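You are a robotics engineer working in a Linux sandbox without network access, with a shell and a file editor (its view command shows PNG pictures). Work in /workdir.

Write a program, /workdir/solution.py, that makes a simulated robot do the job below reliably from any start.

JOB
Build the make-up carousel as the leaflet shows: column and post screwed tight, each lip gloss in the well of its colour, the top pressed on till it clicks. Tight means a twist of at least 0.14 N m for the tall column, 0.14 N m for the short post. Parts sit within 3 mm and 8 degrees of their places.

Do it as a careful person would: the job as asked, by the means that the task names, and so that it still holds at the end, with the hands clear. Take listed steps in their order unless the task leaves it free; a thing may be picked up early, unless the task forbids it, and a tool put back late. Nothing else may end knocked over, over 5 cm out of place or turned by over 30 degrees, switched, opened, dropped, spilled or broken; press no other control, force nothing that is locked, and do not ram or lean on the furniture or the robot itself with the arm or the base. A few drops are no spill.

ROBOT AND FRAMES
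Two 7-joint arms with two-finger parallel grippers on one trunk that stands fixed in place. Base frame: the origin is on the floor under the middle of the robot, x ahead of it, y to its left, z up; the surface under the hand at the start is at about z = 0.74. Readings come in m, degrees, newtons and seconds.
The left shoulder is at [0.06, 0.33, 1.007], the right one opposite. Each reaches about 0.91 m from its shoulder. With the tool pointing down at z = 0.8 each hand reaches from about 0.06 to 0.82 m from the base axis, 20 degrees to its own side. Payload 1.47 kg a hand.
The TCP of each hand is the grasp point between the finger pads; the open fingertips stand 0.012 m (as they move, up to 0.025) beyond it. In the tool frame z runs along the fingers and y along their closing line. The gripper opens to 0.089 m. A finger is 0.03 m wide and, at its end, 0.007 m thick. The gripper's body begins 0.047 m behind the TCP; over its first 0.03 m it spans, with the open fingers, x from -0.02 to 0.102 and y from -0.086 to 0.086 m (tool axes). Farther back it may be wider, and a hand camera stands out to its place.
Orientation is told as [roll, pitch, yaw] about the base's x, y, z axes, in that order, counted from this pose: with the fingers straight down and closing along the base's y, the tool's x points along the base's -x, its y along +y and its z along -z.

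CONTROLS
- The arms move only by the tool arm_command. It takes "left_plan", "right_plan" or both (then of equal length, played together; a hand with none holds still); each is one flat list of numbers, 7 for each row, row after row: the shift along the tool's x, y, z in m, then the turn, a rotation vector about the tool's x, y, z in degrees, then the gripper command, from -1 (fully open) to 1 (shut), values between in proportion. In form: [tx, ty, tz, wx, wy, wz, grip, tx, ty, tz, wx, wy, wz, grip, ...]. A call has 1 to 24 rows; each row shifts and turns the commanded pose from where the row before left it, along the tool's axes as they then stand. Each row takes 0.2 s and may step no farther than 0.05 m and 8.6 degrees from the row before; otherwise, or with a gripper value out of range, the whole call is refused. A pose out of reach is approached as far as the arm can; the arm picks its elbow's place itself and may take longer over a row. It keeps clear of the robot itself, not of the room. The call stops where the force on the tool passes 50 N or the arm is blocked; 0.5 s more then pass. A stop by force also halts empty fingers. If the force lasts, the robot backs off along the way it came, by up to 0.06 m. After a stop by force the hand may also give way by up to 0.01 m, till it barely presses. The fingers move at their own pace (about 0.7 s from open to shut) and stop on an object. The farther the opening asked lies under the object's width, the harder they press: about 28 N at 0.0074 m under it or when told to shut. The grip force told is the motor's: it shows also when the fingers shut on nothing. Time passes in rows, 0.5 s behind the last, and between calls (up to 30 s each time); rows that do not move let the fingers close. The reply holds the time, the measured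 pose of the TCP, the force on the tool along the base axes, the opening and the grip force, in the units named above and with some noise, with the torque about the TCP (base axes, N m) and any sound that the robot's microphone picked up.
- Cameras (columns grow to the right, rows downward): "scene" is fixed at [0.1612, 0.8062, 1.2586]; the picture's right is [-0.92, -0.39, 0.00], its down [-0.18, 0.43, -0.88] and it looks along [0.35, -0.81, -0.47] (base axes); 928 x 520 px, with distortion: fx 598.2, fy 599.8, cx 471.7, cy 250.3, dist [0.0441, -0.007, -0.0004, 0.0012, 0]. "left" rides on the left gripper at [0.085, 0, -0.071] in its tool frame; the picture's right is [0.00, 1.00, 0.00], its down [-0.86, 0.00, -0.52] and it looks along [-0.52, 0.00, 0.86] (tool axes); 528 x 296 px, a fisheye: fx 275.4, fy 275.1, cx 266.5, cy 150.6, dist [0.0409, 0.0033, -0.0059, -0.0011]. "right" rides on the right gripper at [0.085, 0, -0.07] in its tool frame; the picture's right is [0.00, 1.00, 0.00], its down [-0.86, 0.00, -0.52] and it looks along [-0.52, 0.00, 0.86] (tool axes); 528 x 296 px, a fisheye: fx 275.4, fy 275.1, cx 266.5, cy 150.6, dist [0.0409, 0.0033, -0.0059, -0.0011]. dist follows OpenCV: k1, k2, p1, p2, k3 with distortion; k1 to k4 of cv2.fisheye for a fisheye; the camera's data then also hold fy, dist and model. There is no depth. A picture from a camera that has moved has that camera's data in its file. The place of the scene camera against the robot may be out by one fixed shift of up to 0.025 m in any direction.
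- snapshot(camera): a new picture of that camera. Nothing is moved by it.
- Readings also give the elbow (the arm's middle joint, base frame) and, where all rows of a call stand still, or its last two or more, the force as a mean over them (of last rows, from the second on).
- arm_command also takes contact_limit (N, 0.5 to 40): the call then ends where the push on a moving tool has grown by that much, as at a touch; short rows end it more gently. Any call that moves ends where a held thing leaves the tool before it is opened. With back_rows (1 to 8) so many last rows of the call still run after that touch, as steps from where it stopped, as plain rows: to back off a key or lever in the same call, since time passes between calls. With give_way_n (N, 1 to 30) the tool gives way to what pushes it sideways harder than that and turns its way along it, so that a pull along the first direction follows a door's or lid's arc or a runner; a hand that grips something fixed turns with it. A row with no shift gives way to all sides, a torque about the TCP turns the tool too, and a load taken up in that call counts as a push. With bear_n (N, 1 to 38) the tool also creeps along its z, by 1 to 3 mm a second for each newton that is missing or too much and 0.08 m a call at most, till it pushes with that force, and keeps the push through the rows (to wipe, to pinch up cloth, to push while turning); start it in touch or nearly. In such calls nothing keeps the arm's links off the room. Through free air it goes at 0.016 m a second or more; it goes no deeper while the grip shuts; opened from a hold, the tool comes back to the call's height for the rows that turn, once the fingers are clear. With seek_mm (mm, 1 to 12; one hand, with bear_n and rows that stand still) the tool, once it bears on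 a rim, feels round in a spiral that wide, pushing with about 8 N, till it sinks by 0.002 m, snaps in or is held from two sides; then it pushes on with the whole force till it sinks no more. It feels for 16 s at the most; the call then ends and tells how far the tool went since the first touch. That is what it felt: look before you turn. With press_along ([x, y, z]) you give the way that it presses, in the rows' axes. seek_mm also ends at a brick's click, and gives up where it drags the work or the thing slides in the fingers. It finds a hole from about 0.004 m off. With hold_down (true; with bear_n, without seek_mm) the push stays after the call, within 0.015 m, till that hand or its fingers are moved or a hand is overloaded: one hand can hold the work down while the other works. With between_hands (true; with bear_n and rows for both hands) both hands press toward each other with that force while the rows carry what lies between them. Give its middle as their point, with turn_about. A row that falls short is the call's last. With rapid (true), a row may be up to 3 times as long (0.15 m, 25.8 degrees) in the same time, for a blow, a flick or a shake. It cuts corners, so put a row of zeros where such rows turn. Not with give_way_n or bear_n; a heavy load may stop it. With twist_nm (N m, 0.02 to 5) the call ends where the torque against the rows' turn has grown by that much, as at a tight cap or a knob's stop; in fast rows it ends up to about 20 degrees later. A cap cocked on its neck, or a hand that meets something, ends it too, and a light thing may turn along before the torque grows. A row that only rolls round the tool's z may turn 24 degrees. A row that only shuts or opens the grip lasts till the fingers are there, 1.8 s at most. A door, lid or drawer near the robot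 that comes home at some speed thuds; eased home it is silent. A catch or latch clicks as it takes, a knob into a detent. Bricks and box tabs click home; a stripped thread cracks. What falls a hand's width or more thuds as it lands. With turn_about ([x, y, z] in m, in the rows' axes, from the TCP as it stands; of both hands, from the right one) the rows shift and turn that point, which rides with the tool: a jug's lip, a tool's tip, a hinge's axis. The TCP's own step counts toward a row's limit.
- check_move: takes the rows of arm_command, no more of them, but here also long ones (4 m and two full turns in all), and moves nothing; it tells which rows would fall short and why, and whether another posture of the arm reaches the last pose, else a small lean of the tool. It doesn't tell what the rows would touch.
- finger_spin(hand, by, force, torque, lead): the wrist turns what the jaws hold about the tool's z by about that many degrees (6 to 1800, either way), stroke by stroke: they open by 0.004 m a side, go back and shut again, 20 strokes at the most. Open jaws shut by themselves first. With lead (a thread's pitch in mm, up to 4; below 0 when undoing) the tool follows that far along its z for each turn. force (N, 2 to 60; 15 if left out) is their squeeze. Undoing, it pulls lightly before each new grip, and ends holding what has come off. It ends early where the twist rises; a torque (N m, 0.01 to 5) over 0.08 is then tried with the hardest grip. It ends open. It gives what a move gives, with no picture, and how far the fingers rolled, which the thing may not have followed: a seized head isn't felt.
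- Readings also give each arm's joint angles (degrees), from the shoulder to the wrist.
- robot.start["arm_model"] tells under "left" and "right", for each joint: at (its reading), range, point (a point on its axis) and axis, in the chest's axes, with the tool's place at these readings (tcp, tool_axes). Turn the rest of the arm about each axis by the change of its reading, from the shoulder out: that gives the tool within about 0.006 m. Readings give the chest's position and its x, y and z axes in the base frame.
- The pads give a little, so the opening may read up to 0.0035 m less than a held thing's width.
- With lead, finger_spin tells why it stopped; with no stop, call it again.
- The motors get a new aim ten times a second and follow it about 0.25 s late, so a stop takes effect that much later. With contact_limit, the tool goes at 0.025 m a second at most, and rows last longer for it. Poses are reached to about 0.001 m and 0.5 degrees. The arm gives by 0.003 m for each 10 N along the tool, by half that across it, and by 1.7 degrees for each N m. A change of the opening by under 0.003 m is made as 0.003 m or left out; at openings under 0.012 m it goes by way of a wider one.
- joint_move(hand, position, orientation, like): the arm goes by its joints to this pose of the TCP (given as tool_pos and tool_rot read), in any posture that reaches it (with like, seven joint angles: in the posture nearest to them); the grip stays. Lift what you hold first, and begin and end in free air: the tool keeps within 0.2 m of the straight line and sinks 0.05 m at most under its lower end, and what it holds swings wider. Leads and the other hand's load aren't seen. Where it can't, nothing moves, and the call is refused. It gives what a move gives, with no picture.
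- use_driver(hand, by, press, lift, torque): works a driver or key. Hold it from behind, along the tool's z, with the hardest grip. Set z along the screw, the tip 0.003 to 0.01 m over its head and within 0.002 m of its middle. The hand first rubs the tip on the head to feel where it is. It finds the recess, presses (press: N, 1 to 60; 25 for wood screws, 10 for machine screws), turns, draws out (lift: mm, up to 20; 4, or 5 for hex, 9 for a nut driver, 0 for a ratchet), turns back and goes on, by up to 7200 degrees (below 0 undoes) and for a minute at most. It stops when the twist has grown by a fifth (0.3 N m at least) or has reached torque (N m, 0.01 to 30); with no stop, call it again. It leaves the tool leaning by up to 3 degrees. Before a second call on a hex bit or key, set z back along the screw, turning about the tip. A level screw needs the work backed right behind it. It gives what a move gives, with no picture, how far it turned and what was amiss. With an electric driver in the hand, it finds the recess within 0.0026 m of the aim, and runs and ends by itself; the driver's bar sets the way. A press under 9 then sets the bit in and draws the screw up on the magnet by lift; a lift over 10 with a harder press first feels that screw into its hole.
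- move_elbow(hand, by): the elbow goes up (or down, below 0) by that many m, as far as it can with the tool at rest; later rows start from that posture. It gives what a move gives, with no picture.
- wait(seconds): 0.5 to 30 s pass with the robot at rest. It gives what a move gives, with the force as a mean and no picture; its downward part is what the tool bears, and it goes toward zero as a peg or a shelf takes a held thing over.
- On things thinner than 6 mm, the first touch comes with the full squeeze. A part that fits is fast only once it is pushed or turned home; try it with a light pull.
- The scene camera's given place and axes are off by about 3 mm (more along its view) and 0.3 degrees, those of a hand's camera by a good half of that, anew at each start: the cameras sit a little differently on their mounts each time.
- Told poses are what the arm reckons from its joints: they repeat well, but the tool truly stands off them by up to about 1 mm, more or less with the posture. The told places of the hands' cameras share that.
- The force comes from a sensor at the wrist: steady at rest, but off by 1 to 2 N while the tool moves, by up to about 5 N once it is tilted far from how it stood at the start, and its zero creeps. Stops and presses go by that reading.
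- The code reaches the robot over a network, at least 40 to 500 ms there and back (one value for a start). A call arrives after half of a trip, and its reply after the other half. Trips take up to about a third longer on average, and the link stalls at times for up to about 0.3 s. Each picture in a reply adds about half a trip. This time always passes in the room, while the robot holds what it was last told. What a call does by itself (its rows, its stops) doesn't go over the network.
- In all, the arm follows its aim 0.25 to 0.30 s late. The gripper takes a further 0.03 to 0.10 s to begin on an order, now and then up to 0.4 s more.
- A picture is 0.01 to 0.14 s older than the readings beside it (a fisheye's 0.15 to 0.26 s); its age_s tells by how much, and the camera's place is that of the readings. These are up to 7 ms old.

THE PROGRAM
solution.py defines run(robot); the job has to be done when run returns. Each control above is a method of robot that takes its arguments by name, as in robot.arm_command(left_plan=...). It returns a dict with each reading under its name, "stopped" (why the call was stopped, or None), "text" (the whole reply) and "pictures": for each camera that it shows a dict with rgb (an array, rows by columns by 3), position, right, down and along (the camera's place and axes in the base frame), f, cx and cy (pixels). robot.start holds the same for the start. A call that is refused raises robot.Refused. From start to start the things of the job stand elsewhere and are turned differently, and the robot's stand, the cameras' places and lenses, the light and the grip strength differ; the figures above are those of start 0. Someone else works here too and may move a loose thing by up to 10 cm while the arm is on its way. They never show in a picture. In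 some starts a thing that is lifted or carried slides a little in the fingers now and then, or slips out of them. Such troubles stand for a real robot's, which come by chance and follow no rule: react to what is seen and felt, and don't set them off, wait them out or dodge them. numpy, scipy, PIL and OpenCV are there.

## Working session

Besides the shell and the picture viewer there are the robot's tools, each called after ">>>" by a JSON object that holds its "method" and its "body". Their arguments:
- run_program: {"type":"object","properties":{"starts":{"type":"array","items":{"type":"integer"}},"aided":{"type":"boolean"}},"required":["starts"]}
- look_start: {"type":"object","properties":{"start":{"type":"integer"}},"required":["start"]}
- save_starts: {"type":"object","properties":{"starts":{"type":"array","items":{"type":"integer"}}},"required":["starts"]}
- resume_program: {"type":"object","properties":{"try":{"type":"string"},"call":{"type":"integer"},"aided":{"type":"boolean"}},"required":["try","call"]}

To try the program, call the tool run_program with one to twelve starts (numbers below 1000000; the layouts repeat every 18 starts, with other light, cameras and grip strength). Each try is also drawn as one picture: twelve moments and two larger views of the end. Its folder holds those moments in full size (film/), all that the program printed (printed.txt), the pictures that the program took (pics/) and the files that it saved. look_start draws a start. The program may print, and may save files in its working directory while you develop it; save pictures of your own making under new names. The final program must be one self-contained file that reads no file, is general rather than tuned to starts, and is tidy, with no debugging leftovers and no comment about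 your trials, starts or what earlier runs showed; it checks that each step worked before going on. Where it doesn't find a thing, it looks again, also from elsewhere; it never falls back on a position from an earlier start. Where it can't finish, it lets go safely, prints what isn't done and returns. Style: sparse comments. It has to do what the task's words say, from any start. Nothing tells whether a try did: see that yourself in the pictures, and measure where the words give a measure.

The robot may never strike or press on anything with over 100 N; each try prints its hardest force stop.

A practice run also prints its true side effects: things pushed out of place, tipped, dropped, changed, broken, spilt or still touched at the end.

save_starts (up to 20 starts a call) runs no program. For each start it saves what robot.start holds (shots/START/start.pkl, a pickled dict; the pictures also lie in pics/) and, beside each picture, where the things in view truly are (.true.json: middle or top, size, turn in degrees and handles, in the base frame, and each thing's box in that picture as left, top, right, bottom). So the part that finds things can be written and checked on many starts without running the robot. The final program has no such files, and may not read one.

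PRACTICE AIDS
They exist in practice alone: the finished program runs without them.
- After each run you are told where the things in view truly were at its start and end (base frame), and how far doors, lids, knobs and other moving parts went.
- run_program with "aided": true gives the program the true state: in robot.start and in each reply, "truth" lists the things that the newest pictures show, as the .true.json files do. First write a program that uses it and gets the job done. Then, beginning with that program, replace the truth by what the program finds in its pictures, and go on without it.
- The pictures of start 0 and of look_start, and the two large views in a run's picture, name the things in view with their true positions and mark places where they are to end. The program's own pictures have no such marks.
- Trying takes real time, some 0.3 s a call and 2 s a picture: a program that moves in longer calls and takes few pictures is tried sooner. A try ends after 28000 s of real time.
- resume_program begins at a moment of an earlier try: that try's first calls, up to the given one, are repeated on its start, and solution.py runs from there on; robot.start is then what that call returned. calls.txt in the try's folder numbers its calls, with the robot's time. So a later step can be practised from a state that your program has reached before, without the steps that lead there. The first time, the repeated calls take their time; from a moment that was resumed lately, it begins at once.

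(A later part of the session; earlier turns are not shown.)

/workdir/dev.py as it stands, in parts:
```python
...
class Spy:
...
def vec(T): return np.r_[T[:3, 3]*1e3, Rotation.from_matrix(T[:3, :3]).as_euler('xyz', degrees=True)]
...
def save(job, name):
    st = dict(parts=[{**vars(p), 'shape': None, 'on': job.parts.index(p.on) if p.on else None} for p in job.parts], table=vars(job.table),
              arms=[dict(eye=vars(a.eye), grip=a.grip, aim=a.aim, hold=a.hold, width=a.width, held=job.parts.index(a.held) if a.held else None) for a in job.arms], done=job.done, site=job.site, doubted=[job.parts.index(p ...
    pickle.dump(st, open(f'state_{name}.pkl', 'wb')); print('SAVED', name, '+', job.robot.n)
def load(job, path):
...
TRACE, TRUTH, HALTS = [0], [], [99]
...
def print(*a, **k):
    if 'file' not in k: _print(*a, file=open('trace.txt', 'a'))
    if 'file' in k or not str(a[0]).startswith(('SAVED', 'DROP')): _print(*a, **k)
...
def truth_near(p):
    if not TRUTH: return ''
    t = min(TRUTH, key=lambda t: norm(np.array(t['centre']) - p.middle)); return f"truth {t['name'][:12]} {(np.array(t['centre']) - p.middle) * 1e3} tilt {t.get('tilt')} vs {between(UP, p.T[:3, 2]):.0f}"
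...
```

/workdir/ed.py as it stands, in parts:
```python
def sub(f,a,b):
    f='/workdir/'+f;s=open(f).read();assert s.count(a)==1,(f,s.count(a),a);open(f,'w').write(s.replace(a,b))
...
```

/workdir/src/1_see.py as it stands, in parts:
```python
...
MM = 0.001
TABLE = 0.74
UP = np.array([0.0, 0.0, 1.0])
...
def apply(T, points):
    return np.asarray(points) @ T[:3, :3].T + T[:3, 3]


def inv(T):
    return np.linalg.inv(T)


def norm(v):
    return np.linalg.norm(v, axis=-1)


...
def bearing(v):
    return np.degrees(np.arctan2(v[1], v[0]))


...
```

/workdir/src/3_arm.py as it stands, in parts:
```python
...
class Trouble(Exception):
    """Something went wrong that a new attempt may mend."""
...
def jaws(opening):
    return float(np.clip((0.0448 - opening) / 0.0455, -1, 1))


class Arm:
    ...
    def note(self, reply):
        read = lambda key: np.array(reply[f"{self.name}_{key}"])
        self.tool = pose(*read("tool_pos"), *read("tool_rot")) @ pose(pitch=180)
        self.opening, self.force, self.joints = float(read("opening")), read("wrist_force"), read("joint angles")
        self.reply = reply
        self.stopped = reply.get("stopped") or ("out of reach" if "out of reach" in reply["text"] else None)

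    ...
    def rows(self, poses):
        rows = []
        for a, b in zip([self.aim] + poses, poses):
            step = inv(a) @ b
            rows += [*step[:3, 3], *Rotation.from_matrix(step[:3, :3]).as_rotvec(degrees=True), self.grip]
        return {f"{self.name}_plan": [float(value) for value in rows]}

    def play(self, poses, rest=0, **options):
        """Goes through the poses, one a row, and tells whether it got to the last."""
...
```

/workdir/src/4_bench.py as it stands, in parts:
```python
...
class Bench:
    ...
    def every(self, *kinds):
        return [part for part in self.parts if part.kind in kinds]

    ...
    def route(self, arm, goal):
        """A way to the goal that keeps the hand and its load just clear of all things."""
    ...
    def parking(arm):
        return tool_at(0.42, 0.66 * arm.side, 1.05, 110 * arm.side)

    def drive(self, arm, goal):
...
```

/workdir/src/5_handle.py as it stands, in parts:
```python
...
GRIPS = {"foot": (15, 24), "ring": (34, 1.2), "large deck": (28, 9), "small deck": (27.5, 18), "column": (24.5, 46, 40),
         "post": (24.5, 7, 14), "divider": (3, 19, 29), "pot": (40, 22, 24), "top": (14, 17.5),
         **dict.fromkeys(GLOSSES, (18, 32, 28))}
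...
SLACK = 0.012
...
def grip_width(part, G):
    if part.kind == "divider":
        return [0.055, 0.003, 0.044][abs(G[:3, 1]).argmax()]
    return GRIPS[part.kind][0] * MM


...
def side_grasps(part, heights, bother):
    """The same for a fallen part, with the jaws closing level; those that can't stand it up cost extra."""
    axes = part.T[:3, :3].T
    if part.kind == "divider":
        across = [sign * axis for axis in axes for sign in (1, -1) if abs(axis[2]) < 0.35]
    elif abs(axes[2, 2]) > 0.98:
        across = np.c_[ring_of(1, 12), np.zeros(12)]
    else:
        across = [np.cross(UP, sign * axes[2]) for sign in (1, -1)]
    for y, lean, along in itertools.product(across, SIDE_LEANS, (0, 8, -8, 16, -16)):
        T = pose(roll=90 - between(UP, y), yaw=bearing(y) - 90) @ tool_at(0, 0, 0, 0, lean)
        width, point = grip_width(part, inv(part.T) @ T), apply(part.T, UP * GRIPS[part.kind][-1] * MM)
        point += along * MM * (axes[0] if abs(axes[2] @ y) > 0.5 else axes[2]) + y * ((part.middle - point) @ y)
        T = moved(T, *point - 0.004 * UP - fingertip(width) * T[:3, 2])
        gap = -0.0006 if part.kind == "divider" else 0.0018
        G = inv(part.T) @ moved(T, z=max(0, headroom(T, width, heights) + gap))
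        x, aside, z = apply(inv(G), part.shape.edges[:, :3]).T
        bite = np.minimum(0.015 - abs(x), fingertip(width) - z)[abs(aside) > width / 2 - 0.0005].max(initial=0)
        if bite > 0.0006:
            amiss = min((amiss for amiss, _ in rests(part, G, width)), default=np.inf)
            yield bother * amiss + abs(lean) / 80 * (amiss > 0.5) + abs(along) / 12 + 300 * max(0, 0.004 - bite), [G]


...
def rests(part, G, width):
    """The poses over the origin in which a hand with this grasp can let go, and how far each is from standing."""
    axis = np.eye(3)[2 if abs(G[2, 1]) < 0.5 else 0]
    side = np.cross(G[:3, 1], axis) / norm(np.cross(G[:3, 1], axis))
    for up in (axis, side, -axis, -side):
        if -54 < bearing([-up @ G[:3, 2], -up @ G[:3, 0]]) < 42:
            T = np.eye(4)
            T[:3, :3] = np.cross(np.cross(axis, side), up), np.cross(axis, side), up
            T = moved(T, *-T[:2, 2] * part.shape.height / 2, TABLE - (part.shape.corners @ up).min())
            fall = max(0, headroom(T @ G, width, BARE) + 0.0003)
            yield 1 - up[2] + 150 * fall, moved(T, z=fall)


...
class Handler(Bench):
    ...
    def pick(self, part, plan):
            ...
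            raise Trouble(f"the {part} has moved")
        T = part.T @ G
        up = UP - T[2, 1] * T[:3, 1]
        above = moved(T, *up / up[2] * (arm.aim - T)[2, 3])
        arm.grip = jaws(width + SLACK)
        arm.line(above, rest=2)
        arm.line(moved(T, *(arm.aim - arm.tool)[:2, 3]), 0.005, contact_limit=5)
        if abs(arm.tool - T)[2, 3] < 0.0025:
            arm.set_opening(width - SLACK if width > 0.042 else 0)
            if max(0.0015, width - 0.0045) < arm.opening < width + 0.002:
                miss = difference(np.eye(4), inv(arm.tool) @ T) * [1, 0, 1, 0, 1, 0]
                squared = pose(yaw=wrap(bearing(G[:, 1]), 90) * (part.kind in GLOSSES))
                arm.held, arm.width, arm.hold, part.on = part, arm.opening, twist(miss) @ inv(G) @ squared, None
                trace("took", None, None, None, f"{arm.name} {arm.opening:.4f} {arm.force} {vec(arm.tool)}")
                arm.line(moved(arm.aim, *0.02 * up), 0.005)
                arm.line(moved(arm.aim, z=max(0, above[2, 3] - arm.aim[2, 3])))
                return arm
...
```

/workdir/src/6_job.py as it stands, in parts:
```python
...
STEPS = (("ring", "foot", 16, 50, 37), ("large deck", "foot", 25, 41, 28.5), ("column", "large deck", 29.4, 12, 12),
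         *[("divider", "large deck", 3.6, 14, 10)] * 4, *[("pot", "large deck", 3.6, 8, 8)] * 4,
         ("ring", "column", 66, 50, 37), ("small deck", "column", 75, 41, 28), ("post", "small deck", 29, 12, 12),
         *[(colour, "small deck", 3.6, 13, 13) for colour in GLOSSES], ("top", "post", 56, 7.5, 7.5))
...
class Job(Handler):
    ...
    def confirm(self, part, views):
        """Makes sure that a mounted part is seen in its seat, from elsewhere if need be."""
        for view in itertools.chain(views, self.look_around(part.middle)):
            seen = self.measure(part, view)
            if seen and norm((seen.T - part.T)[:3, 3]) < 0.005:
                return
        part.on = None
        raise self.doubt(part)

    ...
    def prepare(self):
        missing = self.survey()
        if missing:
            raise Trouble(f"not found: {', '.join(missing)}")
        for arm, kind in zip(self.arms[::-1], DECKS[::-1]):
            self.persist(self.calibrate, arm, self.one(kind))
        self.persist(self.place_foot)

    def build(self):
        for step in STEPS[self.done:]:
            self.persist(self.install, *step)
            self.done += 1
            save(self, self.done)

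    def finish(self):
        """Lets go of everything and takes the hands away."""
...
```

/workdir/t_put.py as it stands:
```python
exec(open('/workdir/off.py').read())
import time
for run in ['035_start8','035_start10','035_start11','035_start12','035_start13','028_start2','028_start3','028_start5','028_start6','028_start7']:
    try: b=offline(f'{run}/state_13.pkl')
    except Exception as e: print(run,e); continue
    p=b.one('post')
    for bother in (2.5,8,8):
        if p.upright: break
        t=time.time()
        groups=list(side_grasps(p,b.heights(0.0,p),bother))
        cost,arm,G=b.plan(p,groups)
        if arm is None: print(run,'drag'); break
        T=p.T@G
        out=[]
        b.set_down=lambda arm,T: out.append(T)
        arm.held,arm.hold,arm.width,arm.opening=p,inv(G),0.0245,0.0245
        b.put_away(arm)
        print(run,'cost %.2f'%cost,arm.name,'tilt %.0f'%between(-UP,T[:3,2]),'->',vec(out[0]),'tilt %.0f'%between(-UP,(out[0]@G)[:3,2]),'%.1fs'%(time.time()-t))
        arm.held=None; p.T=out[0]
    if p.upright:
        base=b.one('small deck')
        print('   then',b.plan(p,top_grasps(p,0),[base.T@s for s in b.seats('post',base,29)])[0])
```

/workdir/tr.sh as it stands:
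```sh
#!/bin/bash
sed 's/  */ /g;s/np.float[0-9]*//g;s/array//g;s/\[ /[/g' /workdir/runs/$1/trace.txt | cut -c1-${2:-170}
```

```bash
cd /workdir; ./tr.sh 041_start16 150
```

```text
1 sight divider 0.74 [0.2 -0. -0. -0. 3.3 -0.5]
2 took left 0.0028 [0.5 -0.1 0.4] [586.2 272. 789.5 176.6 0.2 -90.5]
3 sight brown lip gloss 0.65 [1.3 -2.4 -0. -0. -0. 1.1]
4 spot divider [(0.95, ([525.7, 82.7, 741.5, 90. , -0. , 89.7]))]
FOUND [525.7 82.7 741.5 90. -0. 89.7] truth divider [0.3 -0.6 -0.5] tilt 90 vs 90
5 sight divider 0.72 [-1.1 -0.5 -0. 0. -0. 0.4]
6 took left 0.0542 [0.4 -0.2 2.9] [559.3 82.1 765.4 -179.8 16. -0. ]
7 gauge divider 0.82 0.1 true [1.5 -0.9 -0.5] 0.0542
8 sight large deck 0.96 [-1. 0.5 -0. -0. 0. -10.5]
9 try 0.0 0.0 at[4.8 -0.3] z4.9 F[0. 0.4 1.1] 
10 home -1.1 F[0.1 0.1 2.2] HIT
11 sight divider 0.96 [1.8 1.4 -0.1 -2.4 2.1 -0.4]
SAVED 4 + 183
IN truth divider [2.4 1.5 0.4] tilt 6 vs 0
12 sight divider 0.60 [0.4 -1.5 0. 0. -4.4 0.2]
13 took left 0.0028 [0. 0.2 0.6] [508.9 289.4 789.2 175.8 -0.3 90.3]
14 spot divider [(0.91, ([487.6, 99. , 741.5, 90. , 0. , -49.6]))]
FOUND [487.6 99. 741.5 90. 0. -49.6] truth divider [0.2 0.3 -0.5] tilt 90 vs 90
15 sight divider 0.77 [1.2 0.8 -0. 0. -0. -0.1]
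16 took left 0.0542 [0.3 -0.8 4.7] [456. 70.8 766.6 -180. 38.1 -139.6]
17 gauge divider 0.54 0.7 true [1.2 -0.2 -0.2] 0.0542
18 sight large deck 0.88 [0.3 0.8 0. 0. 0. -0.4]
19 try 0.0 0.0 at[3.8 0.1] z4.7 F[0.3 0.2 1. ] 
20 home -2.0 F[0.3 0.4 1.5] HIT
21 sight divider 0.98 [-6.1 -7.5 0.1 -5.1 4.6 0.1]
22 sight divider 0.92 [-3. -4.1 -0. 0.2 -0.2 -0.7]
23 sight divider 0.92 [-2. -2.5 -0.1 1.7 -1.5 -0.6]
SAVED 5 + 233
IN truth divider [-2.1 -1.8 0.4] tilt 6 vs 0
24 sight divider 0.74 [0.3 0.2 -0.2 -0. 3.2 -0.4]
25 took left 0.0028 [0.1 0. 1.1] [550.1 270.9 788.6 176.7 0. -90.3]
26 spot divider [(0.94, ([513. , 152.8, 741.5, 90. , 0. , -10.5]))]
FOUND [513. 152.8 741.5 90. 0. -10.5] truth divider [1. -0.2 -0.5] tilt 90 vs 90
27 sight divider 0.85 [0.1 -0.9 -0. 0. -0. -0.1]
28 took left 0.0542 [-0.7 -0.1 4. ] [508.5 122.2 762.1 180. 0.1 79.5]
29 down True [-0.3 -1.2 0.2 -0.1 -0.2 0.2] [0.7 0.3 1.4] [529.1 119. 741.5 90. -0. -120. ]
30 sight divider 0.86 [0.3 -1.8 -0. -0. -0. -0.1]
31 took right 0.0542 [-1. 0.8 0.6] [489.8 140.1 766.1 179.7 -52.1 -29.7]
32 gauge divider 0.92 0.6 true [0.3 -0.2 0.8] 0.0542
33 sight large deck 0.63 [0.2 -1.2 -0. -0. 0. -0.5]
34 try 0.0 0.0 at[-3.6 0. ] z6.0 F[0.4 1.5 -1.2] 
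35 home 0.1 F[0.3 1.8 -0.3] HIT
36 sight divider 0.71 [-0.4 1.6 -0.1 2.2 2.4 -0. ]
SAVED 6 + 294
IN truth divider [1.5 -0.4 0.4] tilt 178 vs 0
37 sight divider 0.71 [0.2 0.4 0. -0. 3.1 -0.5]
38 took left 0.0028 [-0.4 0.2 1. ] [478.2 271.2 789.3 176.9 -0.2 -90.3]
39 spot divider [(0.95, ([442.5, 146.4, 741.5, 90. , -0. , 25.3]))]
FOUND [442.5 146.4 741.5 90. -0. 25.3] truth divider [0.1 -0.5 -0.5] tilt 90 vs 90
40 sight divider 0.56 [-0.7 -0.4 0. 0. -0. -0.1]
41 nogrip 0.0325
42 nopick False [1.7 -1.2 5.3 0. -0.1 0.3]
Trying again: the divider isn't where it should be.
SAVED trouble42 + 323
43 spot divider [(0.98, ([444.3, 146.4, 741.5, 90. , 0. , 25.9]))]
44 sight divider 0.55 [-1.2 -0.5 0. 0. -0. -0.1]
45 nogrip 0.0318
46 nopick False [2.3 -2.5 3.8 -0.6 -0.4 -0.1]
Trying again: the divider isn't where it should be.
SAVED trouble46 + 339
47 spot divider [(0.9, ([449.4, 136. , 741.5, 90. , 0. , 26.2]))]
48 sight divider 0.55 [-0.7 -0.3 0. 0. -0. -0.3]
49 nogrip 0.0318
50 nopick False [0.3 -1.1 4.9 0. -0.1 0. ]
Trying again: the divider isn't where it should be.
SAVED trouble50 + 356
51 spot divider [(0.94, ([450.7, 134.7, 741.5, 90. , -0. , 26.2]))]
52 sight divider 0.56 [-0.9 -0.4 0. 0. -0. -0.2]
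53 nogrip 0.0259
54 nopick False [1.6 -0.2 4. 0.2 -0. 0.2]
Trying again: the divider isn't where it should be.
SAVED trouble54 + 372
55 spot divider [(0.95, ([473. , 90.8, 741.5, 90. , -0. , -153.8]))]
56 sight divider 0.92 [1. 0.1 -0. -0. -0. 0. ]
57 took right 0.0542 [-1.2 1.1 2.4] [453.9 130.7 766.4 -179.8 -45. -63.8]
58 gauge divider 0.88 0.4 true [-0.2 -0. 0.6] 0.0542
59 sight large deck 0.63 [0.7 -0. -0. -0. 0. 1. ]
60 try 0.0 0.0 at[-3. 0.1] z3.9 F[0.3 1.1 -1.7] 
61 home 0.7 F[-0.2 0.8 -0.4] HIT
62 sight divider 0.79 [-0.4 -1.2 -0. 1.5 1.7 1.7]
SAVED 7 + 405
IN truth divider [-0. 0.7 0.4] tilt 0 vs 0
```

```bash
cd /workdir; cat > t9.py <<'EOT'
import cv2,glob,numpy as np
out=[]
for run,lo,hi in (('041_start16',137,405),):
    fs=[f for f in sorted(glob.glob(f'runs/{run}/pics/*.png')) if 'scene' not in f]
    for f in fs:
        im=cv2.imread(f); hsv=cv2.cvtColor(im,cv2.COLOR_BGR2HSV)
        m=((hsv[...,0]>78)&(hsv[...,0]<100)&(hsv[...,1]>70)).astype(np.uint8)
        n,l,st,c=cv2.connectedComponentsWithStats(m)
        if n<2: continue
        k=st[1:,4].argmax()+1
        out.append((st[k,4],f,st[k]))
out.sort(key=lambda o:-o[0]); T=[]
for a,f,(x,y,w,h,_) in out[:3]+out[6:15:3]:
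    im=cv2.copyMakeBorder(cv2.imread(f),100,100,100,100,0); cx,cy=x+w//2+100,y+h//2+100; r=max(w,h)//2+10
    T.append(cv2.resize(im[cy-r:cy+r,cx-r:cx+r],(480,480),interpolation=cv2.INTER_CUBIC)); print(f,a)
cv2.imwrite('v/a.png',np.vstack([np.hstack(T[:3]),np.hstack(T[3:6])]))
EOT
python3 t9.py; python3 -c "
import json;d=json.load(open('/workdir/shots/0/pics/000_scene.true.json'));t=d['things'] if isinstance(d,dict) else d
print([x for x in t if 'divider' in x['name']][0])"
```

```text
runs/041_start16/pics/442_right.png 12345
runs/041_start16/pics/326_right.png 9792
runs/041_start16/pics/338_right.png 7191
runs/041_start16/pics/298_left.png 5628
runs/041_start16/pics/435_right.png 5286
runs/041_start16/pics/244_left.png 4567
{'name': 'divider', 'centre': [0.428, 0.28, 0.768], 'size': [0.055, 0.003, 0.044], 'yaw': -90.0, 'tilt': 4, 'foot_top_z': [0.746, 0.79], 'box': [437, 336, 459, 390]}
```

View /workdir/v/a.png

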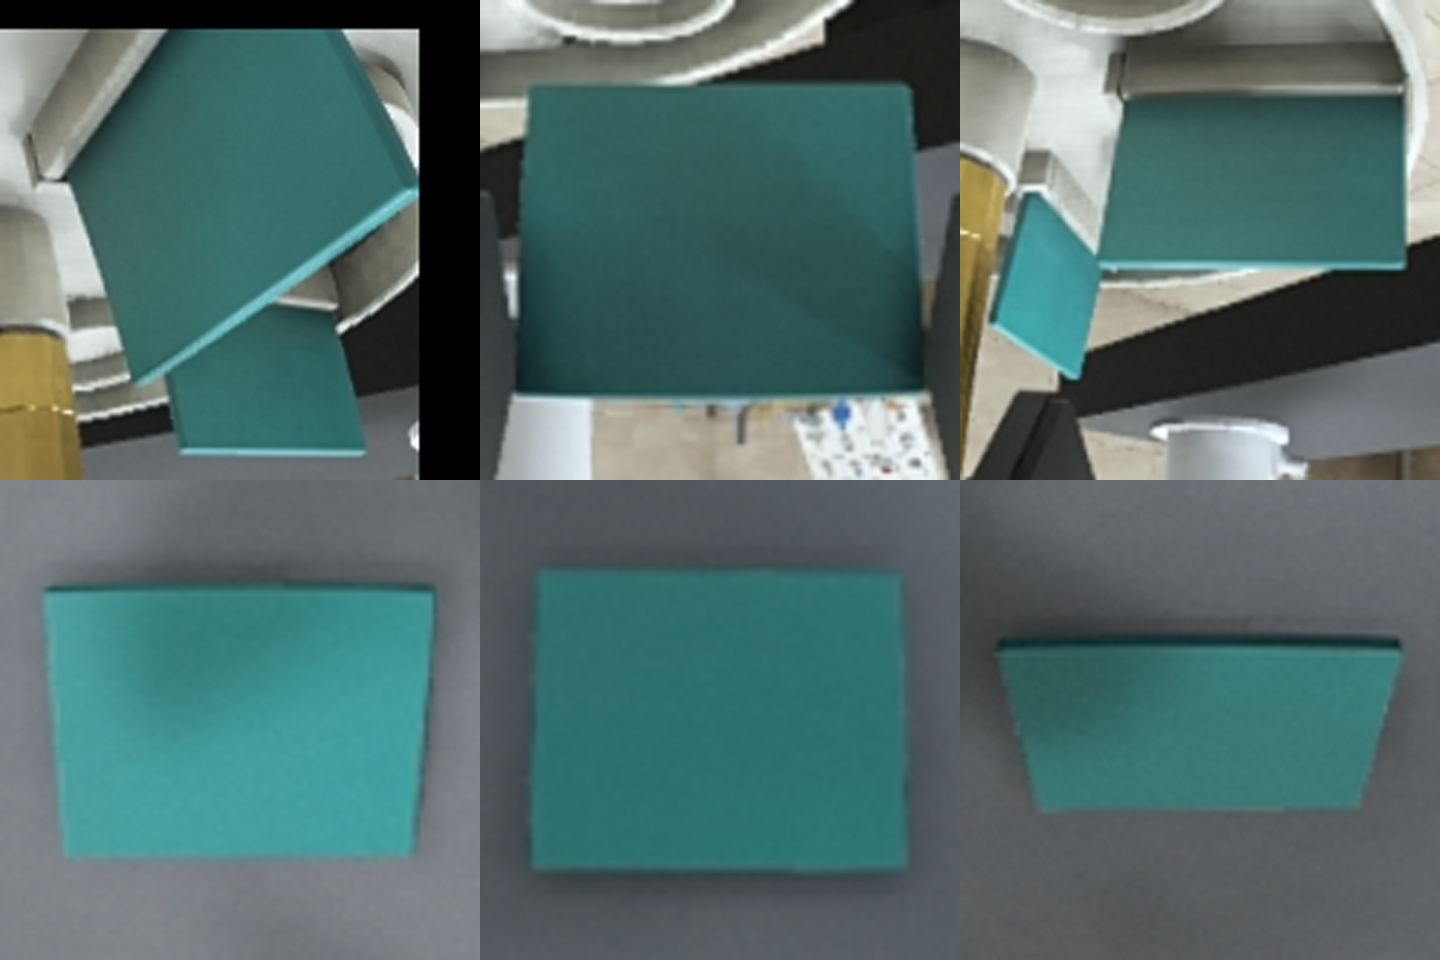

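```bash
cd /workdir; python3 - <<'EOT'
from ed import *
f='src/5_handle.py'
sub(f,'''    if part.kind == "divider":
        return [0.055, 0.003, 0.044][abs(G[:3, 1]).argmax()]
    return GRIPS[part.kind][0] * MM
''','''    return 0.055 if part.kind == "divider" and abs(G[0, 1]) > 0.5 else GRIPS[part.kind][0] * MM
''')
sub(f,'for axis in axes for sign','for axis in axes[:2] for sign')
sub(f,'''        width, point = grip_width(part, inv(part.T) @ T), apply(part.T, UP * GRIPS[part.kind][-1] * MM)
        point += along * MM * (axes[0] if abs(axes[2] @ y) > 0.5 else axes[2]) + y * ((part.middle - point) @ y)
''','''        width, point = grip_width(part, inv(part.T) @ T), apply(part.T, UP * (GRIPS[part.kind][-1] + along) * MM)
''')
sub(f,'''    axis = np.eye(3)[2 if abs(G[2, 1]) < 0.5 else 0]
    side = np.cross(G[:3, 1], axis) / norm(np.cross(G[:3, 1], axis))
    for up in (axis, side, -axis, -side):
        if -54 < bearing([-up @ G[:3, 2], -up @ G[:3, 0]]) < 42:
            T = np.eye(4)
            T[:3, :3] = np.cross(np.cross(axis, side), up), np.cross(axis, side), up
''','''    side = np.cross(G[:3, 1], UP) / norm(np.cross(G[:3, 1], UP))
    for up in (UP, side, -UP, -side):
        if -54 < bearing([-up @ G[:3, 2], -up @ G[:3, 0]]) < 42:
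            T = np.eye(4)
            T[:3, :3] = np.cross(np.cross(UP, side), up), np.cross(UP, side), up
''')
sub(f,'width - SLACK if width > 0.042 else 0','width - SLACK if width > 0.05 else 0')
sub('src/6_job.py','norm((seen.T - part.T)[:3, 3]) < 0.005','norm(seen.middle - part.middle) < 0.006')
EOT
python3 t7.py | sed 's/  */ /g;s/np.float64//g;s/array//g' | cut -c1-200 | grep -c 'w0.055 [0-9.]*s$'; python3 t_put.py | grep -c then
cat >> dev.py <<'EOT'
class Clumsy(Job):
    """drops things near the end of the carry to the carousel"""
    drops = {}
    def travel(self, arm, goal):
        if arm.held and self.done in self.drops and arm.held.kind == STEPS[self.done][0] and self.every('foot') and norm(goal[:2, 3] - self.site) < .2 and goal[2, 3] > TABLE + .1 and sys._getframe(1).f_code.co_name in ('install', 'hover'):
            d = self.drops.pop(self.done)
            for other in self.arms:
                if other is not arm and norm((other.aim - self.parking(other))[:3, 3]) > 0.01: self.drive(other, self.parking(other))
            self.active = arm
            way = sum(self.route(arm, goal), [])
            k = max(1, min(i for i, T in enumerate(way) if norm((T - goal)[:2, 3]) <= d + 1e-6))
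            if k > 8: arm.play(way[:k - 8])
            poses = way[max(0, k - 8):k + 2]
            plan = arm.rows(poses); rows = np.array(list(plan.values())[0]).reshape(-1, 7); rows[min(8, k):, 6] = jaws(arm.width + .008)
            arm.note(self.robot.arm_command(**{list(plan)[0]: rows.ravel().tolist()})); arm.aim = poses[-1]; arm.grip = rows[-1, 6]; arm.width = np.inf
            print('DROP', arm.held, 'd %.0f' % (d * 1e3), vec(arm.tool @ arm.hold))
            raise Trouble(f'dropped {arm.held}')
        return super().travel(arm, goal)
    def search(self, part):
        super().search(part); print('DROP found', part, '%.2f' % part.score, vec(part.T), truth_near(part))
def clumsy(robot, steps, halts=12):
    b = Clumsy(Spy(robot)); HALTS[0] = halts
    rng = np.random.default_rng(int(abs(robot.start['left_tool_pos'][0] + robot.start['right_tool_pos'][1] * 7) * 1e5))
    b.drops = {k: rng.uniform(0, .13) for k in steps(rng)}
    try:
        b.prepare(); save(b, 0); b.build(); b.finish(); print('BUILT')
    except Halt: pass
    except Trouble as t: print('GAVE UP', t)
EOT
cat > x.py <<'EOT'
def run(robot):
    clumsy(robot, lambda rng: [int(rng.integers(3, 7)), int(rng.integers(7, 11)), 11, 13, int(rng.integers(14, 18)), 18], 16)
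EOT
./build.sh dev.py x.py
```

```text
23
10
1784 solution.py
```

>>> {"method": "run_program", "body": {"starts": [20,21,22,23,24], "aided": true}}

```text
start 20: the program ran to its end; ended at 1249 s after 573 calls; force stops 0; side effects: none; picture: runs/042_start20/film.png
truly, at the start (base frame, m): carousel foot middle [0.556, -0.084, 0.773], turned -88.0 degrees; bearing ring middle [0.579, -0.253, 0.744], turned 134.0 degrees; bearing ring middle [0.389, -0.128, 0.744], turned 19.0 degrees; divider middle [0.428, 0.28, 0.768], turned -90.0 degrees; brush pot middle [0.74, -0.105, 0.763], turned 73.0 degrees; divider middle [0.461, 0.28, 0.768], turned -90.0 degrees; brush pot middle [0.396, -0.036, 0.763], turned 23.0 degrees; divider middle [0.5, 0.28, 0.768], turned -90.0 degrees; brush pot middle [0.711, 0.214, 0.763], turned -178.0 degrees; divider middle [0.536, 0.28, 0.768], turned -90.0 degrees; brush pot middle [0.603, 0.391, 0.763], turned 6.0 degrees; lip gloss middle [0.588, -0.428, 0.771], turned 133.0 degrees; lip gloss middle [0.635, 0.024, 0.771], turned 16.0 degrees; lip gloss middle [0.761, -0.231, 0.771], turned -118.0 degrees; lip gloss middle [0.682, -0.063, 0.771], turned 43.0 degrees; large deck middle [0.48, 0.12, 0.754], turned -80.0 degrees
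truly, at the end (base frame, m): carousel foot middle [0.526, -0.072, 0.773], turned -141.0 degrees; bearing ring middle [0.526, -0.097, 0.786], turned 167.0 degrees; divider middle [0.49, -0.125, 0.791], turned -126.0 degrees; brush pot middle [0.516, -0.011, 0.792], turned 24.0 degrees; divider middle [0.565, -0.022, 0.791], turned 54.0 degrees; brush pot middle [0.588, -0.063, 0.792], turned -103.0 degrees; divider middle [0.578, -0.111, 0.791], turned -36.0 degrees; brush pot middle [0.536, -0.133, 0.792], turned -31.0 degrees; divider middle [0.474, -0.036, 0.791], turned 144.0 degrees; brush pot middle [0.465, -0.082, 0.792], turned -92.0 degrees; lip gloss middle [0.588, -0.428, 0.771], turned 133.0 degrees; lip gloss middle [0.635, 0.023, 0.771], turned 17.0 degrees; lip gloss middle [0.761, -0.231, 0.771], turned -118.0 degrees; lip gloss middle [0.682, -0.063, 0.771], turned 43.0 degrees; large deck middle [0.526, -0.072, 0.779], turned -126.0 degrees; small deck middle [0.451, -0.261, 0.754], turned -87.0 degrees
Trying again: dropped divider.
Trying again: dropped pot.
Trying again: dropped ring.
Trying again: the ring isn't where it should be.
Trying again: the right arm didn't get there.
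Trying again: the right arm didn't get there.
Trying again: the right arm didn't get there.
Trying again: the right arm didn't get there.
Trying again: the right arm didn't get there.
Trying again: the right arm didn't get there.
Trying again: the right arm didn't get there.
Trying again: the right arm didn't get there.
GAVE UP the right arm didn't get there

start 21: the program ran to its end; ended at 2132 s after 800 calls; force stops 0; side effects: none; picture: runs/042_start21/film.png
truly, at the start (base frame, m): carousel foot middle [0.61, 0.05, 0.773], turned -90.0 degrees; bearing ring middle [0.495, 0.047, 0.744], turned 176.0 degrees; bearing ring middle [0.761, 0.199, 0.744], turned -70.0 degrees; divider middle [0.478, 0.43, 0.768], turned -90.0 degrees; brush pot middle [0.503, 0.107, 0.763], turned 96.0 degrees; divider middle [0.511, 0.43, 0.768], turned -90.0 degrees; brush pot middle [0.731, 0.341, 0.763], turned -144.0 degrees; divider middle [0.55, 0.43, 0.768], turned -90.0 degrees; brush pot middle [0.743, 0.089, 0.763], turned 137.0 degrees; divider middle [0.586, 0.43, 0.768], turned -90.0 degrees; brush pot middle [0.65, 0.433, 0.763], turned 160.0 degrees; lip gloss middle [0.691, 0.177, 0.771], turned 144.0 degrees; lip gloss middle [0.422, 0.047, 0.771], turned 25.0 degrees; lip gloss middle [0.788, 0.015, 0.771], turned 134.0 degrees; lip gloss middle [0.691, -0.081, 0.771], turned 26.0 degrees; large deck middle [0.526, 0.268, 0.754], turned -79.0 degrees
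truly, at the end (base frame, m): carousel foot middle [0.471, -0.107, 0.773], turned -67.0 degrees; bearing ring middle [0.478, -0.082, 0.785], turned -69.0 degrees; divider middle [0.515, -0.154, 0.791], turned 131.0 degrees; brush pot middle [0.533, -0.111, 0.792], turned -44.0 degrees; divider middle [0.517, -0.07, 0.796], turned 43.0 degrees; brush pot middle [0.467, -0.169, 0.792], turned -120.0 degrees; divider middle [0.43, -0.059, 0.791], turned -49.0 degrees; brush pot middle [0.475, -0.046, 0.792], turned 66.0 degrees; divider middle [0.422, -0.148, 0.791], turned -139.0 degrees; brush pot middle [0.41, -0.103, 0.792], turned 22.0 degrees; lip gloss middle [0.691, 0.177, 0.771], turned 144.0 degrees; lip gloss middle [0.422, 0.047, 0.771], turned 25.0 degrees; lip gloss middle [0.788, 0.015, 0.771], turned 134.0 degrees; lip gloss middle [0.691, -0.081, 0.771], turned 26.0 degrees; large deck middle [0.471, -0.107, 0.779], turned -139.0 degrees; small deck middle [0.494, -0.413, 0.754], turned 60.0 degrees
Trying again: dropped divider.
Trying again: the divider isn't where it should be.
Trying again: dropped pot.
Trying again: the pot has moved.
Trying again: dropped ring.
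Trying again: the ring isn't where it should be.
Trying again: the ring isn't where it should be.
Trying again: the ring isn't where it should be.
Trying again: the ring isn't where it should be.
Trying again: the ring isn't where it should be.
Trying again: the ring isn't where it should be.
Trying again: the ring isn't where it should be.
Trying again: the ring has moved.
Trying again: the left arm didn't get there.
GAVE UP the left arm didn't get there

start 22: the program ran to its end; ended at 956 s after 408 calls; force stops 0; side effects: none; picture: runs/042_start22/film.png
truly, at the start (base frame, m): carousel foot middle [0.591, -0.047, 0.773], turned -78.0 degrees; bearing ring middle [0.452, -0.117, 0.744], turned -25.0 degrees; bearing ring middle [0.776, -0.138, 0.744], turned -67.0 degrees; divider middle [0.478, 0.33, 0.768], turned -90.0 degrees; brush pot middle [0.756, 0.015, 0.763], turned -24.0 degrees; divider middle [0.511, 0.33, 0.768], turned -90.0 degrees; brush pot middle [0.761, 0.098, 0.763], turned 149.0 degrees; divider middle [0.55, 0.33, 0.768], turned -90.0 degrees; brush pot middle [0.558, 0.447, 0.763], turned 85.0 degrees; divider middle [0.586, 0.33, 0.768], turned -90.0 degrees; brush pot middle [0.755, 0.289, 0.763], turned -46.0 degrees; lip gloss middle [0.8, -0.249, 0.771], turned 30.0 degrees; lip gloss middle [0.693, -0.312, 0.771], turned 93.0 degrees; lip gloss middle [0.715, -0.254, 0.771], turned -10.0 degrees; lip gloss middle [0.68, 0.106, 0.771], turned 147.0 degrees; large deck middle [0.532, 0.156, 0.754], turned -93.0 degrees
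truly, at the end (base frame, m): carousel foot middle [0.498, -0.041, 0.773], turned -51.0 degrees; bearing ring middle [0.776, -0.138, 0.744], turned -67.0 degrees; divider middle [0.558, -0.05, 0.778], turned -1.0 degrees; brush pot middle [0.756, 0.015, 0.763], turned -24.0 degrees; divider middle [0.494, 0.013, 0.778], turned 125.0 degrees; brush pot middle [0.761, 0.098, 0.763], turned 149.0 degrees; divider middle [0.551, -0.004, 0.791], turned 37.0 degrees; brush pot middle [0.558, 0.447, 0.763], turned 85.0 degrees; divider middle [0.445, -0.078, 0.791], turned -143.0 degrees; brush pot middle [0.755, 0.289, 0.763], turned -46.0 degrees; lip gloss middle [0.8, -0.249, 0.771], turned 30.0 degrees; lip gloss middle [0.693, -0.312, 0.771], turned 93.0 degrees; lip gloss middle [0.715, -0.254, 0.771], turned -10.0 degrees; lip gloss middle [0.68, 0.106, 0.771], turned 147.0 degrees; large deck middle [0.498, -0.041, 0.779], turned -143.0 degrees; small deck middle [0.564, -0.248, 0.754], turned 4.0 degrees
Trying again: the large deck isn't where it should be.
Trying again: dropped divider.
Trying again: the divider isn't where it should be.
Trying again: the divider isn't where it should be.
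Trying again: the divider isn't where it should be.
Trying again: the divider has moved.
Trying again: the divider isn't where it should be.
Trying again: the divider has moved.
Trying again: the left arm didn't get there.
Trying again: the left arm didn't get there.
Trying again: the left arm didn't get there.
GAVE UP the left arm didn't get there

start 23: the program ran to its end; ended at 1535 s after 584 calls; force stops 0; side effects: ut car divider3 on the floor; picture: runs/042_start23/film.png
truly, at the start (base frame, m): carousel foot middle [0.561, -0.16, 0.773], turned -93.0 degrees; bearing ring middle [0.661, -0.347, 0.744], turned 131.0 degrees; bearing ring middle [0.753, -0.319, 0.744], turned 146.0 degrees; divider middle [0.478, 0.23, 0.768], turned -90.0 degrees; brush pot middle [0.676, 0.031, 0.763], turned 42.0 degrees; divider middle [0.511, 0.23, 0.768], turned -90.0 degrees; brush pot middle [0.584, 0.367, 0.763], turned -1.0 degrees; divider middle [0.55, 0.23, 0.768], turned -90.0 degrees; brush pot middle [0.691, -0.071, 0.763], turned 156.0 degrees; divider middle [0.586, 0.23, 0.768], turned -90.0 degrees; brush pot middle [0.697, 0.201, 0.763], turned 66.0 degrees; lip gloss middle [0.767, -0.186, 0.771], turned 76.0 degrees; lip gloss middle [0.702, -0.516, 0.771], turned -104.0 degrees; lip gloss middle [0.71, -0.232, 0.771], turned 42.0 degrees; lip gloss middle [0.68, -0.407, 0.771], turned 100.0 degrees; large deck middle [0.535, 0.058, 0.754], turned -89.0 degrees
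truly, at the end (base frame, m): carousel foot middle [0.468, -0.116, 0.773], turned -71.0 degrees; bearing ring middle [0.753, -0.319, 0.744], turned 146.0 degrees; divider middle [0.478, 0.23, 0.768], turned -90.0 degrees; brush pot middle [0.676, 0.031, 0.763], turned 42.0 degrees; divider middle [0.511, 0.23, 0.768], turned -90.0 degrees; brush pot middle [0.584, 0.367, 0.763], turned -1.0 degrees; divider middle [0.55, 0.23, 0.768], turned -90.0 degrees; brush pot middle [0.691, -0.071, 0.763], turned 156.0 degrees; divider middle [-0.417, -1.265, 0.001], turned -139.0 degrees; brush pot middle [0.697, 0.201, 0.763], turned 66.0 degrees; lip gloss middle [0.767, -0.186, 0.771], turned 76.0 degrees; lip gloss middle [0.702, -0.516, 0.771], turned -104.0 degrees; lip gloss middle [0.71, -0.232, 0.771], turned 42.0 degrees; lip gloss middle [0.68, -0.407, 0.771], turned 100.0 degrees; large deck middle [0.468, -0.116, 0.779], turned -126.0 degrees; small deck middle [0.506, -0.353, 0.754], turned 17.0 degrees
Trying again: dropped divider.
Trying again: the divider is nowhere to be seen.
Trying again: the divider is nowhere to be seen.
Trying again: the divider is nowhere to be seen.
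Trying again: the divider is nowhere to be seen.
Trying again: the divider is nowhere to be seen.
Trying again: the divider is nowhere to be seen.
Trying again: the divider is nowhere to be seen.
Trying again: the divider is nowhere to be seen.
Trying again: the divider is nowhere to be seen.
GAVE UP the divider is nowhere to be seen

start 24: the program ran to its end; ended at 1904 s after 882 calls; force stops 0; side effects: none; picture: runs/042_start24/film.png
truly, at the start (base frame, m): carousel foot middle [0.552, -0.011, 0.773], turned -90.0 degrees; bearing ring middle [0.651, -0.154, 0.744], turned -24.0 degrees; bearing ring middle [0.387, 0.031, 0.744], turned 54.0 degrees; divider middle [0.428, 0.38, 0.768], turned -90.0 degrees; brush pot middle [0.653, 0.484, 0.763], turned -12.0 degrees; divider middle [0.461, 0.38, 0.768], turned -90.0 degrees; brush pot middle [0.741, 0.371, 0.763], turned -126.0 degrees; divider middle [0.5, 0.38, 0.768], turned -90.0 degrees; brush pot middle [0.733, 0.006, 0.763], turned 162.0 degrees; divider middle [0.536, 0.38, 0.768], turned -90.0 degrees; brush pot middle [0.69, 0.184, 0.763], turned -42.0 degrees; lip gloss middle [0.555, -0.389, 0.771], turned 20.0 degrees; lip gloss middle [0.444, -0.021, 0.771], turned 97.0 degrees; lip gloss middle [0.441, -0.384, 0.771], turned -107.0 degrees; lip gloss middle [0.419, -0.066, 0.771], turned 93.0 degrees; large deck middle [0.49, 0.222, 0.754], turned 93.0 degrees
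truly, at the end (base frame, m): carousel foot middle [0.578, 0.001, 0.773], turned -128.0 degrees; divider middle [0.617, 0.052, 0.791], turned 52.0 degrees; brush pot middle [0.57, 0.063, 0.792], turned -66.0 degrees; divider middle [0.54, -0.05, 0.791], turned -128.0 degrees; brush pot middle [0.517, -0.006, 0.792], turned -46.0 degrees; divider middle [0.627, -0.039, 0.791], turned -38.0 degrees; brush pot middle [0.639, 0.01, 0.792], turned 4.0 degrees; divider middle [0.526, 0.04, 0.791], turned 142.0 degrees; brush pot middle [0.585, -0.06, 0.792], turned 25.0 degrees; lip gloss middle [0.559, 0.041, 0.904], turned 24.0 degrees; lip gloss middle [0.537, -0.017, 0.904], turned 24.0 degrees; lip gloss middle [0.591, -0.028, 0.909], turned -66.0 degrees; lip gloss middle [0.618, 0.02, 0.904], turned -156.0 degrees; large deck middle [0.578, 0.002, 0.779], turned 52.0 degrees; small deck middle [0.578, 0.001, 0.883], turned 114.0 degrees; tall column middle [0.578, 0.001, 0.852], turned -65.0 degrees
Trying again: dropped divider.
Trying again: dropped pot.
Trying again: the pot has moved.
Trying again: dropped ring.
Trying again: the ring isn't where it should be.
Trying again: dropped post.
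Trying again: the post isn't where it should be.
Trying again: dropped purple lip gloss.
Trying again: dropped top.
BUILT
```

```bash
cd /workdir; for r in runs/0[23]*_start*; do grep -H -B1 ' slip ' $r/trace.txt 2>/dev/null | sed 's/  */ /g;s/stopped in.*measured one//;s/runs.//;s/.trace.txt//' | cut -c1-140 | grep -v '^--'; done | head -40;  ./tr.sh 042_start24 170 | grep -v ' spin ' | sed -n '/SAVED 13 /,$p'
```

```text
029_start8-3 took left 0.0028 [-0.7 0.1 0.6] [ 537.4 290.1 799.6 -176.6 -0.3 90.3]
029_start8:4 slip 0.0 0.0028  [ 543. 158.6 864.7 -178.5 1.5 46.8]
035_start10-11 took right 0.0244 [-1.2 -0.5 -0.1] [ 650.5 -226.9 768.1 -179.9 -52. 2.3]
035_start10:12 slip 0.0 0.0244  [ 649.9 -227.2 825.6 -179.6 -51.9 2.2]
035_start10-144 took right 0.0248 [0.1 0.2 0.2] [ 696.9 -185.9 772.6 179.5 0. 12.2]
035_start10:145 slip 0.0 0.0248  [ 697.4 -186.5 792.2 180. 0.2 12.2]
035_start11-11 took left 0.0152 [-0.8 -0.3 0.5] [ 608.8 66.2 788.3 -179.8 0. 0.2]
035_start11:12 slip 0.0 0.0152  [608.7 66.2 845.1 180. 0. 0.2]
035_start11-114 took left 0.0328 [-0.3 -0.5 -0.8] [ 756.6 78.8 766.2 -179.9 -8.3 -30.2]
035_start11:115 slip 0.0 0.0328  [ 454.3 226.8 780.5 -179.8 -8.1 -30.2]
038_start12-2 took left 0.0027 [0.6 0.7 0.8] [ 507.8 371.3 789.1 -175.5 0.1 -90.2]
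038_start12:3 slip 0.0 0.0027 None [ 506. 371.5 830.4 -175.5 0.1 -90.2]
039_start18-6 took right 0.0337 [-0.2 -0.2 -0.4] [ 515.8 -83.6 764.8 -179.8 -0.1 104.8]
039_start18:7 slip 0.0 0.0337  [ 386. 2.7 804.2 -179.9 0. -180. ]
039_start18-27 took left 0.0281 [ 0.2 -0.2 -0.4] [ 480.8 120. 774.1 179.8 0.1 -169.8]
039_start18:28 slip 0.0 0.0281  [ 481.2 120.7 825.1 179.9 0.1 -169.8]
SAVED 13 + 549
150 sight post 0.68 [0.1 3.6 -0. 0. -0. 1.8]
151 took right 0.0248 [0.5 -0.4 -0.5] [777.9 -247.8 771.6 -179.7 -15.9 10.1]
152 down True [0.1 -0.2 -0.1 0. -0. -0.2] [0.5 0. -0.7] [675. -220.1 752.3 90. -0. -0. ]
153 sight post 0.76 [-9.8 0.6 -0. -0. -0. 0.5]
154 took right 0.0248 [-0.1 0.3 0.1] [664.9 -252.6 769.2 -179.6 -52. 90.3]
155 down True [-1.3 0.8 0.3 0.2 -0.3 0.2] [0.2 0.4 -0.2] [620. -230. 740. 0. 0. -150.]
156 sight post 0.63 [-1.2 1.2 -0. 0. 0. 0. ]
157 took right 0.0248 [0.1 -0.2 -0.3] [618.5 -229.2 771.6 -179.9 0.4 -45.2]
DROP post d 18 [577.8 1.7 940.1 -0. -0. -112.4]
Trying again: dropped post.
SAVED trouble157 + 583
158 sight large deck 0.71 [-1. -0.7 0. 0. 0. -1.6]
159 sight small deck 0.53 [-0. 0.5 0. 0. 0. 1.1]
160 spot post [(0.68, ([587.4, -212.8, 752.3, 90. , -0. , -31.5])), (0.33, ([531.8, -1.7, 896.5, 86.7, -1.4, 60.4]))]
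DROP found post 0.69 [587.4 -212.8 752.3 90. -0. -31.5] truth lip gloss [-15.5 -148.6 18.7] tilt 0 vs 90
161 sight post 0.00 [8.4 -1.1 0. -0. 0. -12. ]
Trying again: the post isn't where it should be.
SAVED trouble161 + 598
162 spot post []
163 unwind left [-8.9 -6.3 0. 102.1 -0.1 84.1 -53.9]
164 spot post [(0.18, ([534.7, 355.5, 752.3, 90. , 0. , 178.5])), (0.74, ([577.2, -31.3, 898.7, 92.8, -3.2, -128.5]))]
165 spot post [(0.76, ([577.2, -31.1, 898.8, -107.6, 78.3, 33.9]))]
DROP found post 0.69 [577.2 -31.1 898.8 -107.6 78.3 33.9] truth bearing ring [26. 11.8 -31.8] tilt 0 vs 94
166 sight post 0.76 [-0.7 0.3 0. 0. 0. -0.6]
167 took right 0.0236 [0.4 -0.2 -0.5] [588.2 -40.1 916.5 180. 31.9 -39.4]
168 down True [1.2 0.5 2.1 0.1 0.1 -0.4] [0.7 -0.6 -0.3] [436.3 -174.4 752.3 -90. 78.9 -150. ]
169 sight post 0.80 [1.6 -0.7 0. -0. -0. -1.1]
170 took right 0.0248 [0.1 0.2 0. ] [454.2 -204.6 768.7 -179.7 -52.1 118.4]
171 down True [-0.1 -0.9 0.2 0.1 0.1 -0.3] [0.3 -0.1 -0.5] [452.5 -202.5 740. 0. 0. 168.9]
172 sight post 0.56 [-0.3 -0.6 -0. -0. 0. 0. ]
173 took right 0.0248 [0.4 -0.5 -0.7] [451.7 -203.5 771.4 -179.9 0.1 18.7]
174 gauge post 0.42 -0.9 0.0248
175 sight small deck 0.60 [0.2 0.5 -0. 0. -0. -0.8]
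176 try 0.0 0.0 at[-0.5 0.4] z6.4 F[0.3 -0.5 -1.3] 
177 thread 4.8 F[-0.5 -0.9 -0.9] HIT
180 sight post 0.72 [0.4 0.2 -0. 0. 0. -0. ]
SAVED 14 + 683
181 sight red lip gloss 0.82 [0.1 2.3 -0. 0. 0. 2.3]
182 took right 0.0180 [0.4 -0.2 -0.9] [555.8 -388.3 797.2 180. -0.2 -70. ]
183 gauge red lip gloss 0.64 -0.7 true [-0. 0.1 -0.3] 0.0180
184 sight small deck 0.64 [0.1 -0.2 -0. -0. -0. 3.2]
185 try 0.0 0.0 at[0.2 0.2] z7.8 F[0.1 -0.3 -1.1] 
186 home -0.8 F[0.2 -0.6 -0.6] HIT
187 sight red lip gloss 0.66 [0.5 -0.2 -0. 0. 0. -1.6]
SAVED 15 + 707
188 sight orange lip gloss 0.60 [-0.8 6.1 -0. -0. 0. 0.7]
189 took right 0.0184 [0.4 -0.3 -0.7] [439.7 -379.4 797.2 179.9 0. -89.3]
190 gauge orange lip gloss 0.45 7.5 true [4.8 0.1 -0.1] 0.0180
191 SLID 
192 sight small deck 0.72 [0.1 -0.7 -0. -0. -0. -1.1]
193 try 0.0 0.0 at[-0.2 0.2] z7.0 F[0.1 -0.3 -1.3] 
194 home 3.8 F[0.1 -0.3 0.2] HIT
195 sight orange lip gloss 0.65 [-2.3 5.1 -0. 0. -0. 1.7]
SAVED 16 + 727
196 sight brown lip gloss 0.83 [0.3 0.1 -0. 0. 0. 4. ]
197 took left 0.0180 [0.6 -0.3 1.1] [419.2 -66.8 797. 179.9 -0.2 -86.8]
198 gauge brown lip gloss 0.33 -0.8 true [1.2 -0.1 0.3] 0.0180
199 sight small deck 0.60 [-1. 0.3 -0. -0. -0. 0.1]
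200 try 0.0 0.0 at[0.2 -0.2] z7.9 F[0.7 0. 1.1] 
201 home -0.5 F[0.6 -0.3 1.8] HIT
202 sight brown lip gloss 0.55 [-1.6 -0.4 0. 0. 0. -7.3]
SAVED 17 + 753
203 sight purple lip gloss 0.73 [0.4 0.4 -0. -0. -0. 0.4]
204 took left 0.0180 [0.7 -0.2 1.2] [445.6 -20.8 797. -179.7 -0.2 -173.2]
DROP purple lip gloss d 60 [480.6 -20.1 883.3 -0.3 0.1 83.2]
Trying again: dropped purple lip gloss.
SAVED trouble204 + 764
205 sight large deck 0.73 [0.6 0.3 -0. -0. -0. 1. ]
206 sight small deck 0.66 [0.1 0. 0. 0. -0. -0.9]
207 spot purple lip gloss [(0.63, ([409.9, -27.2, 748.8, 90. , -0. , -45.7])), (0.59, ([409.7, -27.3, 749. , -91. , -1.5, 134.1]))]
DROP found purple lip gloss 0.53 [409.9 -27.2 748.8 90. -0. -45.7] truth lip gloss [0.3 -0.1 0.2] tilt 90 vs 90
208 sight purple lip gloss 0.77 [0.4 0.1 0. -0. 0. 0.1]
209 took left 0.0180 [0.5 0.8 1.8] [379. -57.6 770.4 -179.8 38.2 -135.5]
210 down True [0.9 -0.6 -0.8 0.3 -0.1 0.2] [0.7 0.1 1.8] [412.5 -102.5 740. 0. 0. 120. ]
211 sight purple lip gloss 0.61 [0. 0.4 -0. 0. -0. 1.3]
212 took left 0.0180 [0.5 0. 1.3] [411.6 -101.6 796. -179.8 0.2 -58.5]
213 gauge purple lip gloss 0.74 -0.7 true [1.5 0.5 -0.1] 0.0180
214 sight small deck 0.77 [-0.3 -1.1 0. -0. -0. -0.3]
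215 try 0.0 0.0 at[-0.3 -0.7] z8.0 F[1.6 0.2 1.3] 
216 home -0.2 F[1.5 0.6 2. ] HIT
217 sight purple lip gloss 0.53 [1.1 0.1 -0. 0. -0. -0.4]
SAVED 18 + 815
218 unwind right [1.8 -6.3 -10. 101.9 -1.2 84.2 -53.1]
219 sight top 0.91 [1.6 1.9 0. -0. 0. 0. ]
220 took right 0.0137 [0.2 -0.5 -0.1] [647.7 -423.9 782.5 180. 0.1 59.9]
DROP top d 128 [593. -90.3 957.5 0.2 0.1 30.1]
Trying again: dropped top.
SAVED trouble220 + 829
221 sight large deck 0.83 [0.7 1.3 0. 0. -0. -0.7]
222 sight small deck 0.64 [-0.7 -0.4 0. -0. -0. 1.6]
223 spot top [(0.57, ([604.5, -118.6, 740. , 0. , 0. , -0. ])), (0.81, ([603.2, -112.8, 744.9, 9.5, -21.7, 79.1]))]
DROP found top 0.81 [603.2 -112.8 744.9 9.5 -21.7 79.1] truth brush pot [-20.2 61.2 27.4] tilt 0 vs 24
224 sight top 0.92 [-0.2 0.1 0.1 0. 0. 0. ]
225 took right 0.0139 [0. -0.2 -0.3] [606.9 -128.4 783.8 177. 23.5 -84.7]
226 down True [0.2 0.5 0. -0.1 0.3 0. ] [-0.2 -0.5 -0.4] [507.5 -182.5 740. 0. 0. 105. ]
227 sight top 0.92 [0. 0.5 0. 0. 0. 0. ]
228 took right 0.0139 [-0.1 -0.5 -0.8] [508.5 -182. 782.8 179.9 0.1 -45. ]
229 gauge top 0.84 -1.0 0.0139
230 sight post 0.70 [0.9 0.1 -0. 0. -0. 0. ]
231 try 0.0 0.0 at[-0.2 -0.2] z3.1 F[-0.3 -0.6 -0.6] 
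232 press 1.0 F[-0.3 -0.5 -0.5] None None
233 press 0.8 F[-0.5 -0.9 2.3] None None
234 press 0.8 F[-1.2 -1.1 5. ] None None
235 press 0.7 F[-1.7 -1.5 7.3] None None
236 press 0.6 F[-2.6 -2.2 10. ] None None
237 press 0.6 F[-3.4 -2.6 12.6] None None
238 press 0.5 F[-2.9 -2.8 14.8] None None
239 press 0.6 F[-3.9 -3.7 17.5] None None
240 press -0.4 F[-5.1 -4.6 18.8] None snap
241 sight top 0.84 [-0.4 0.1 0. 0. 0. -0. ]
SAVED 19 + 876
BUILT
```

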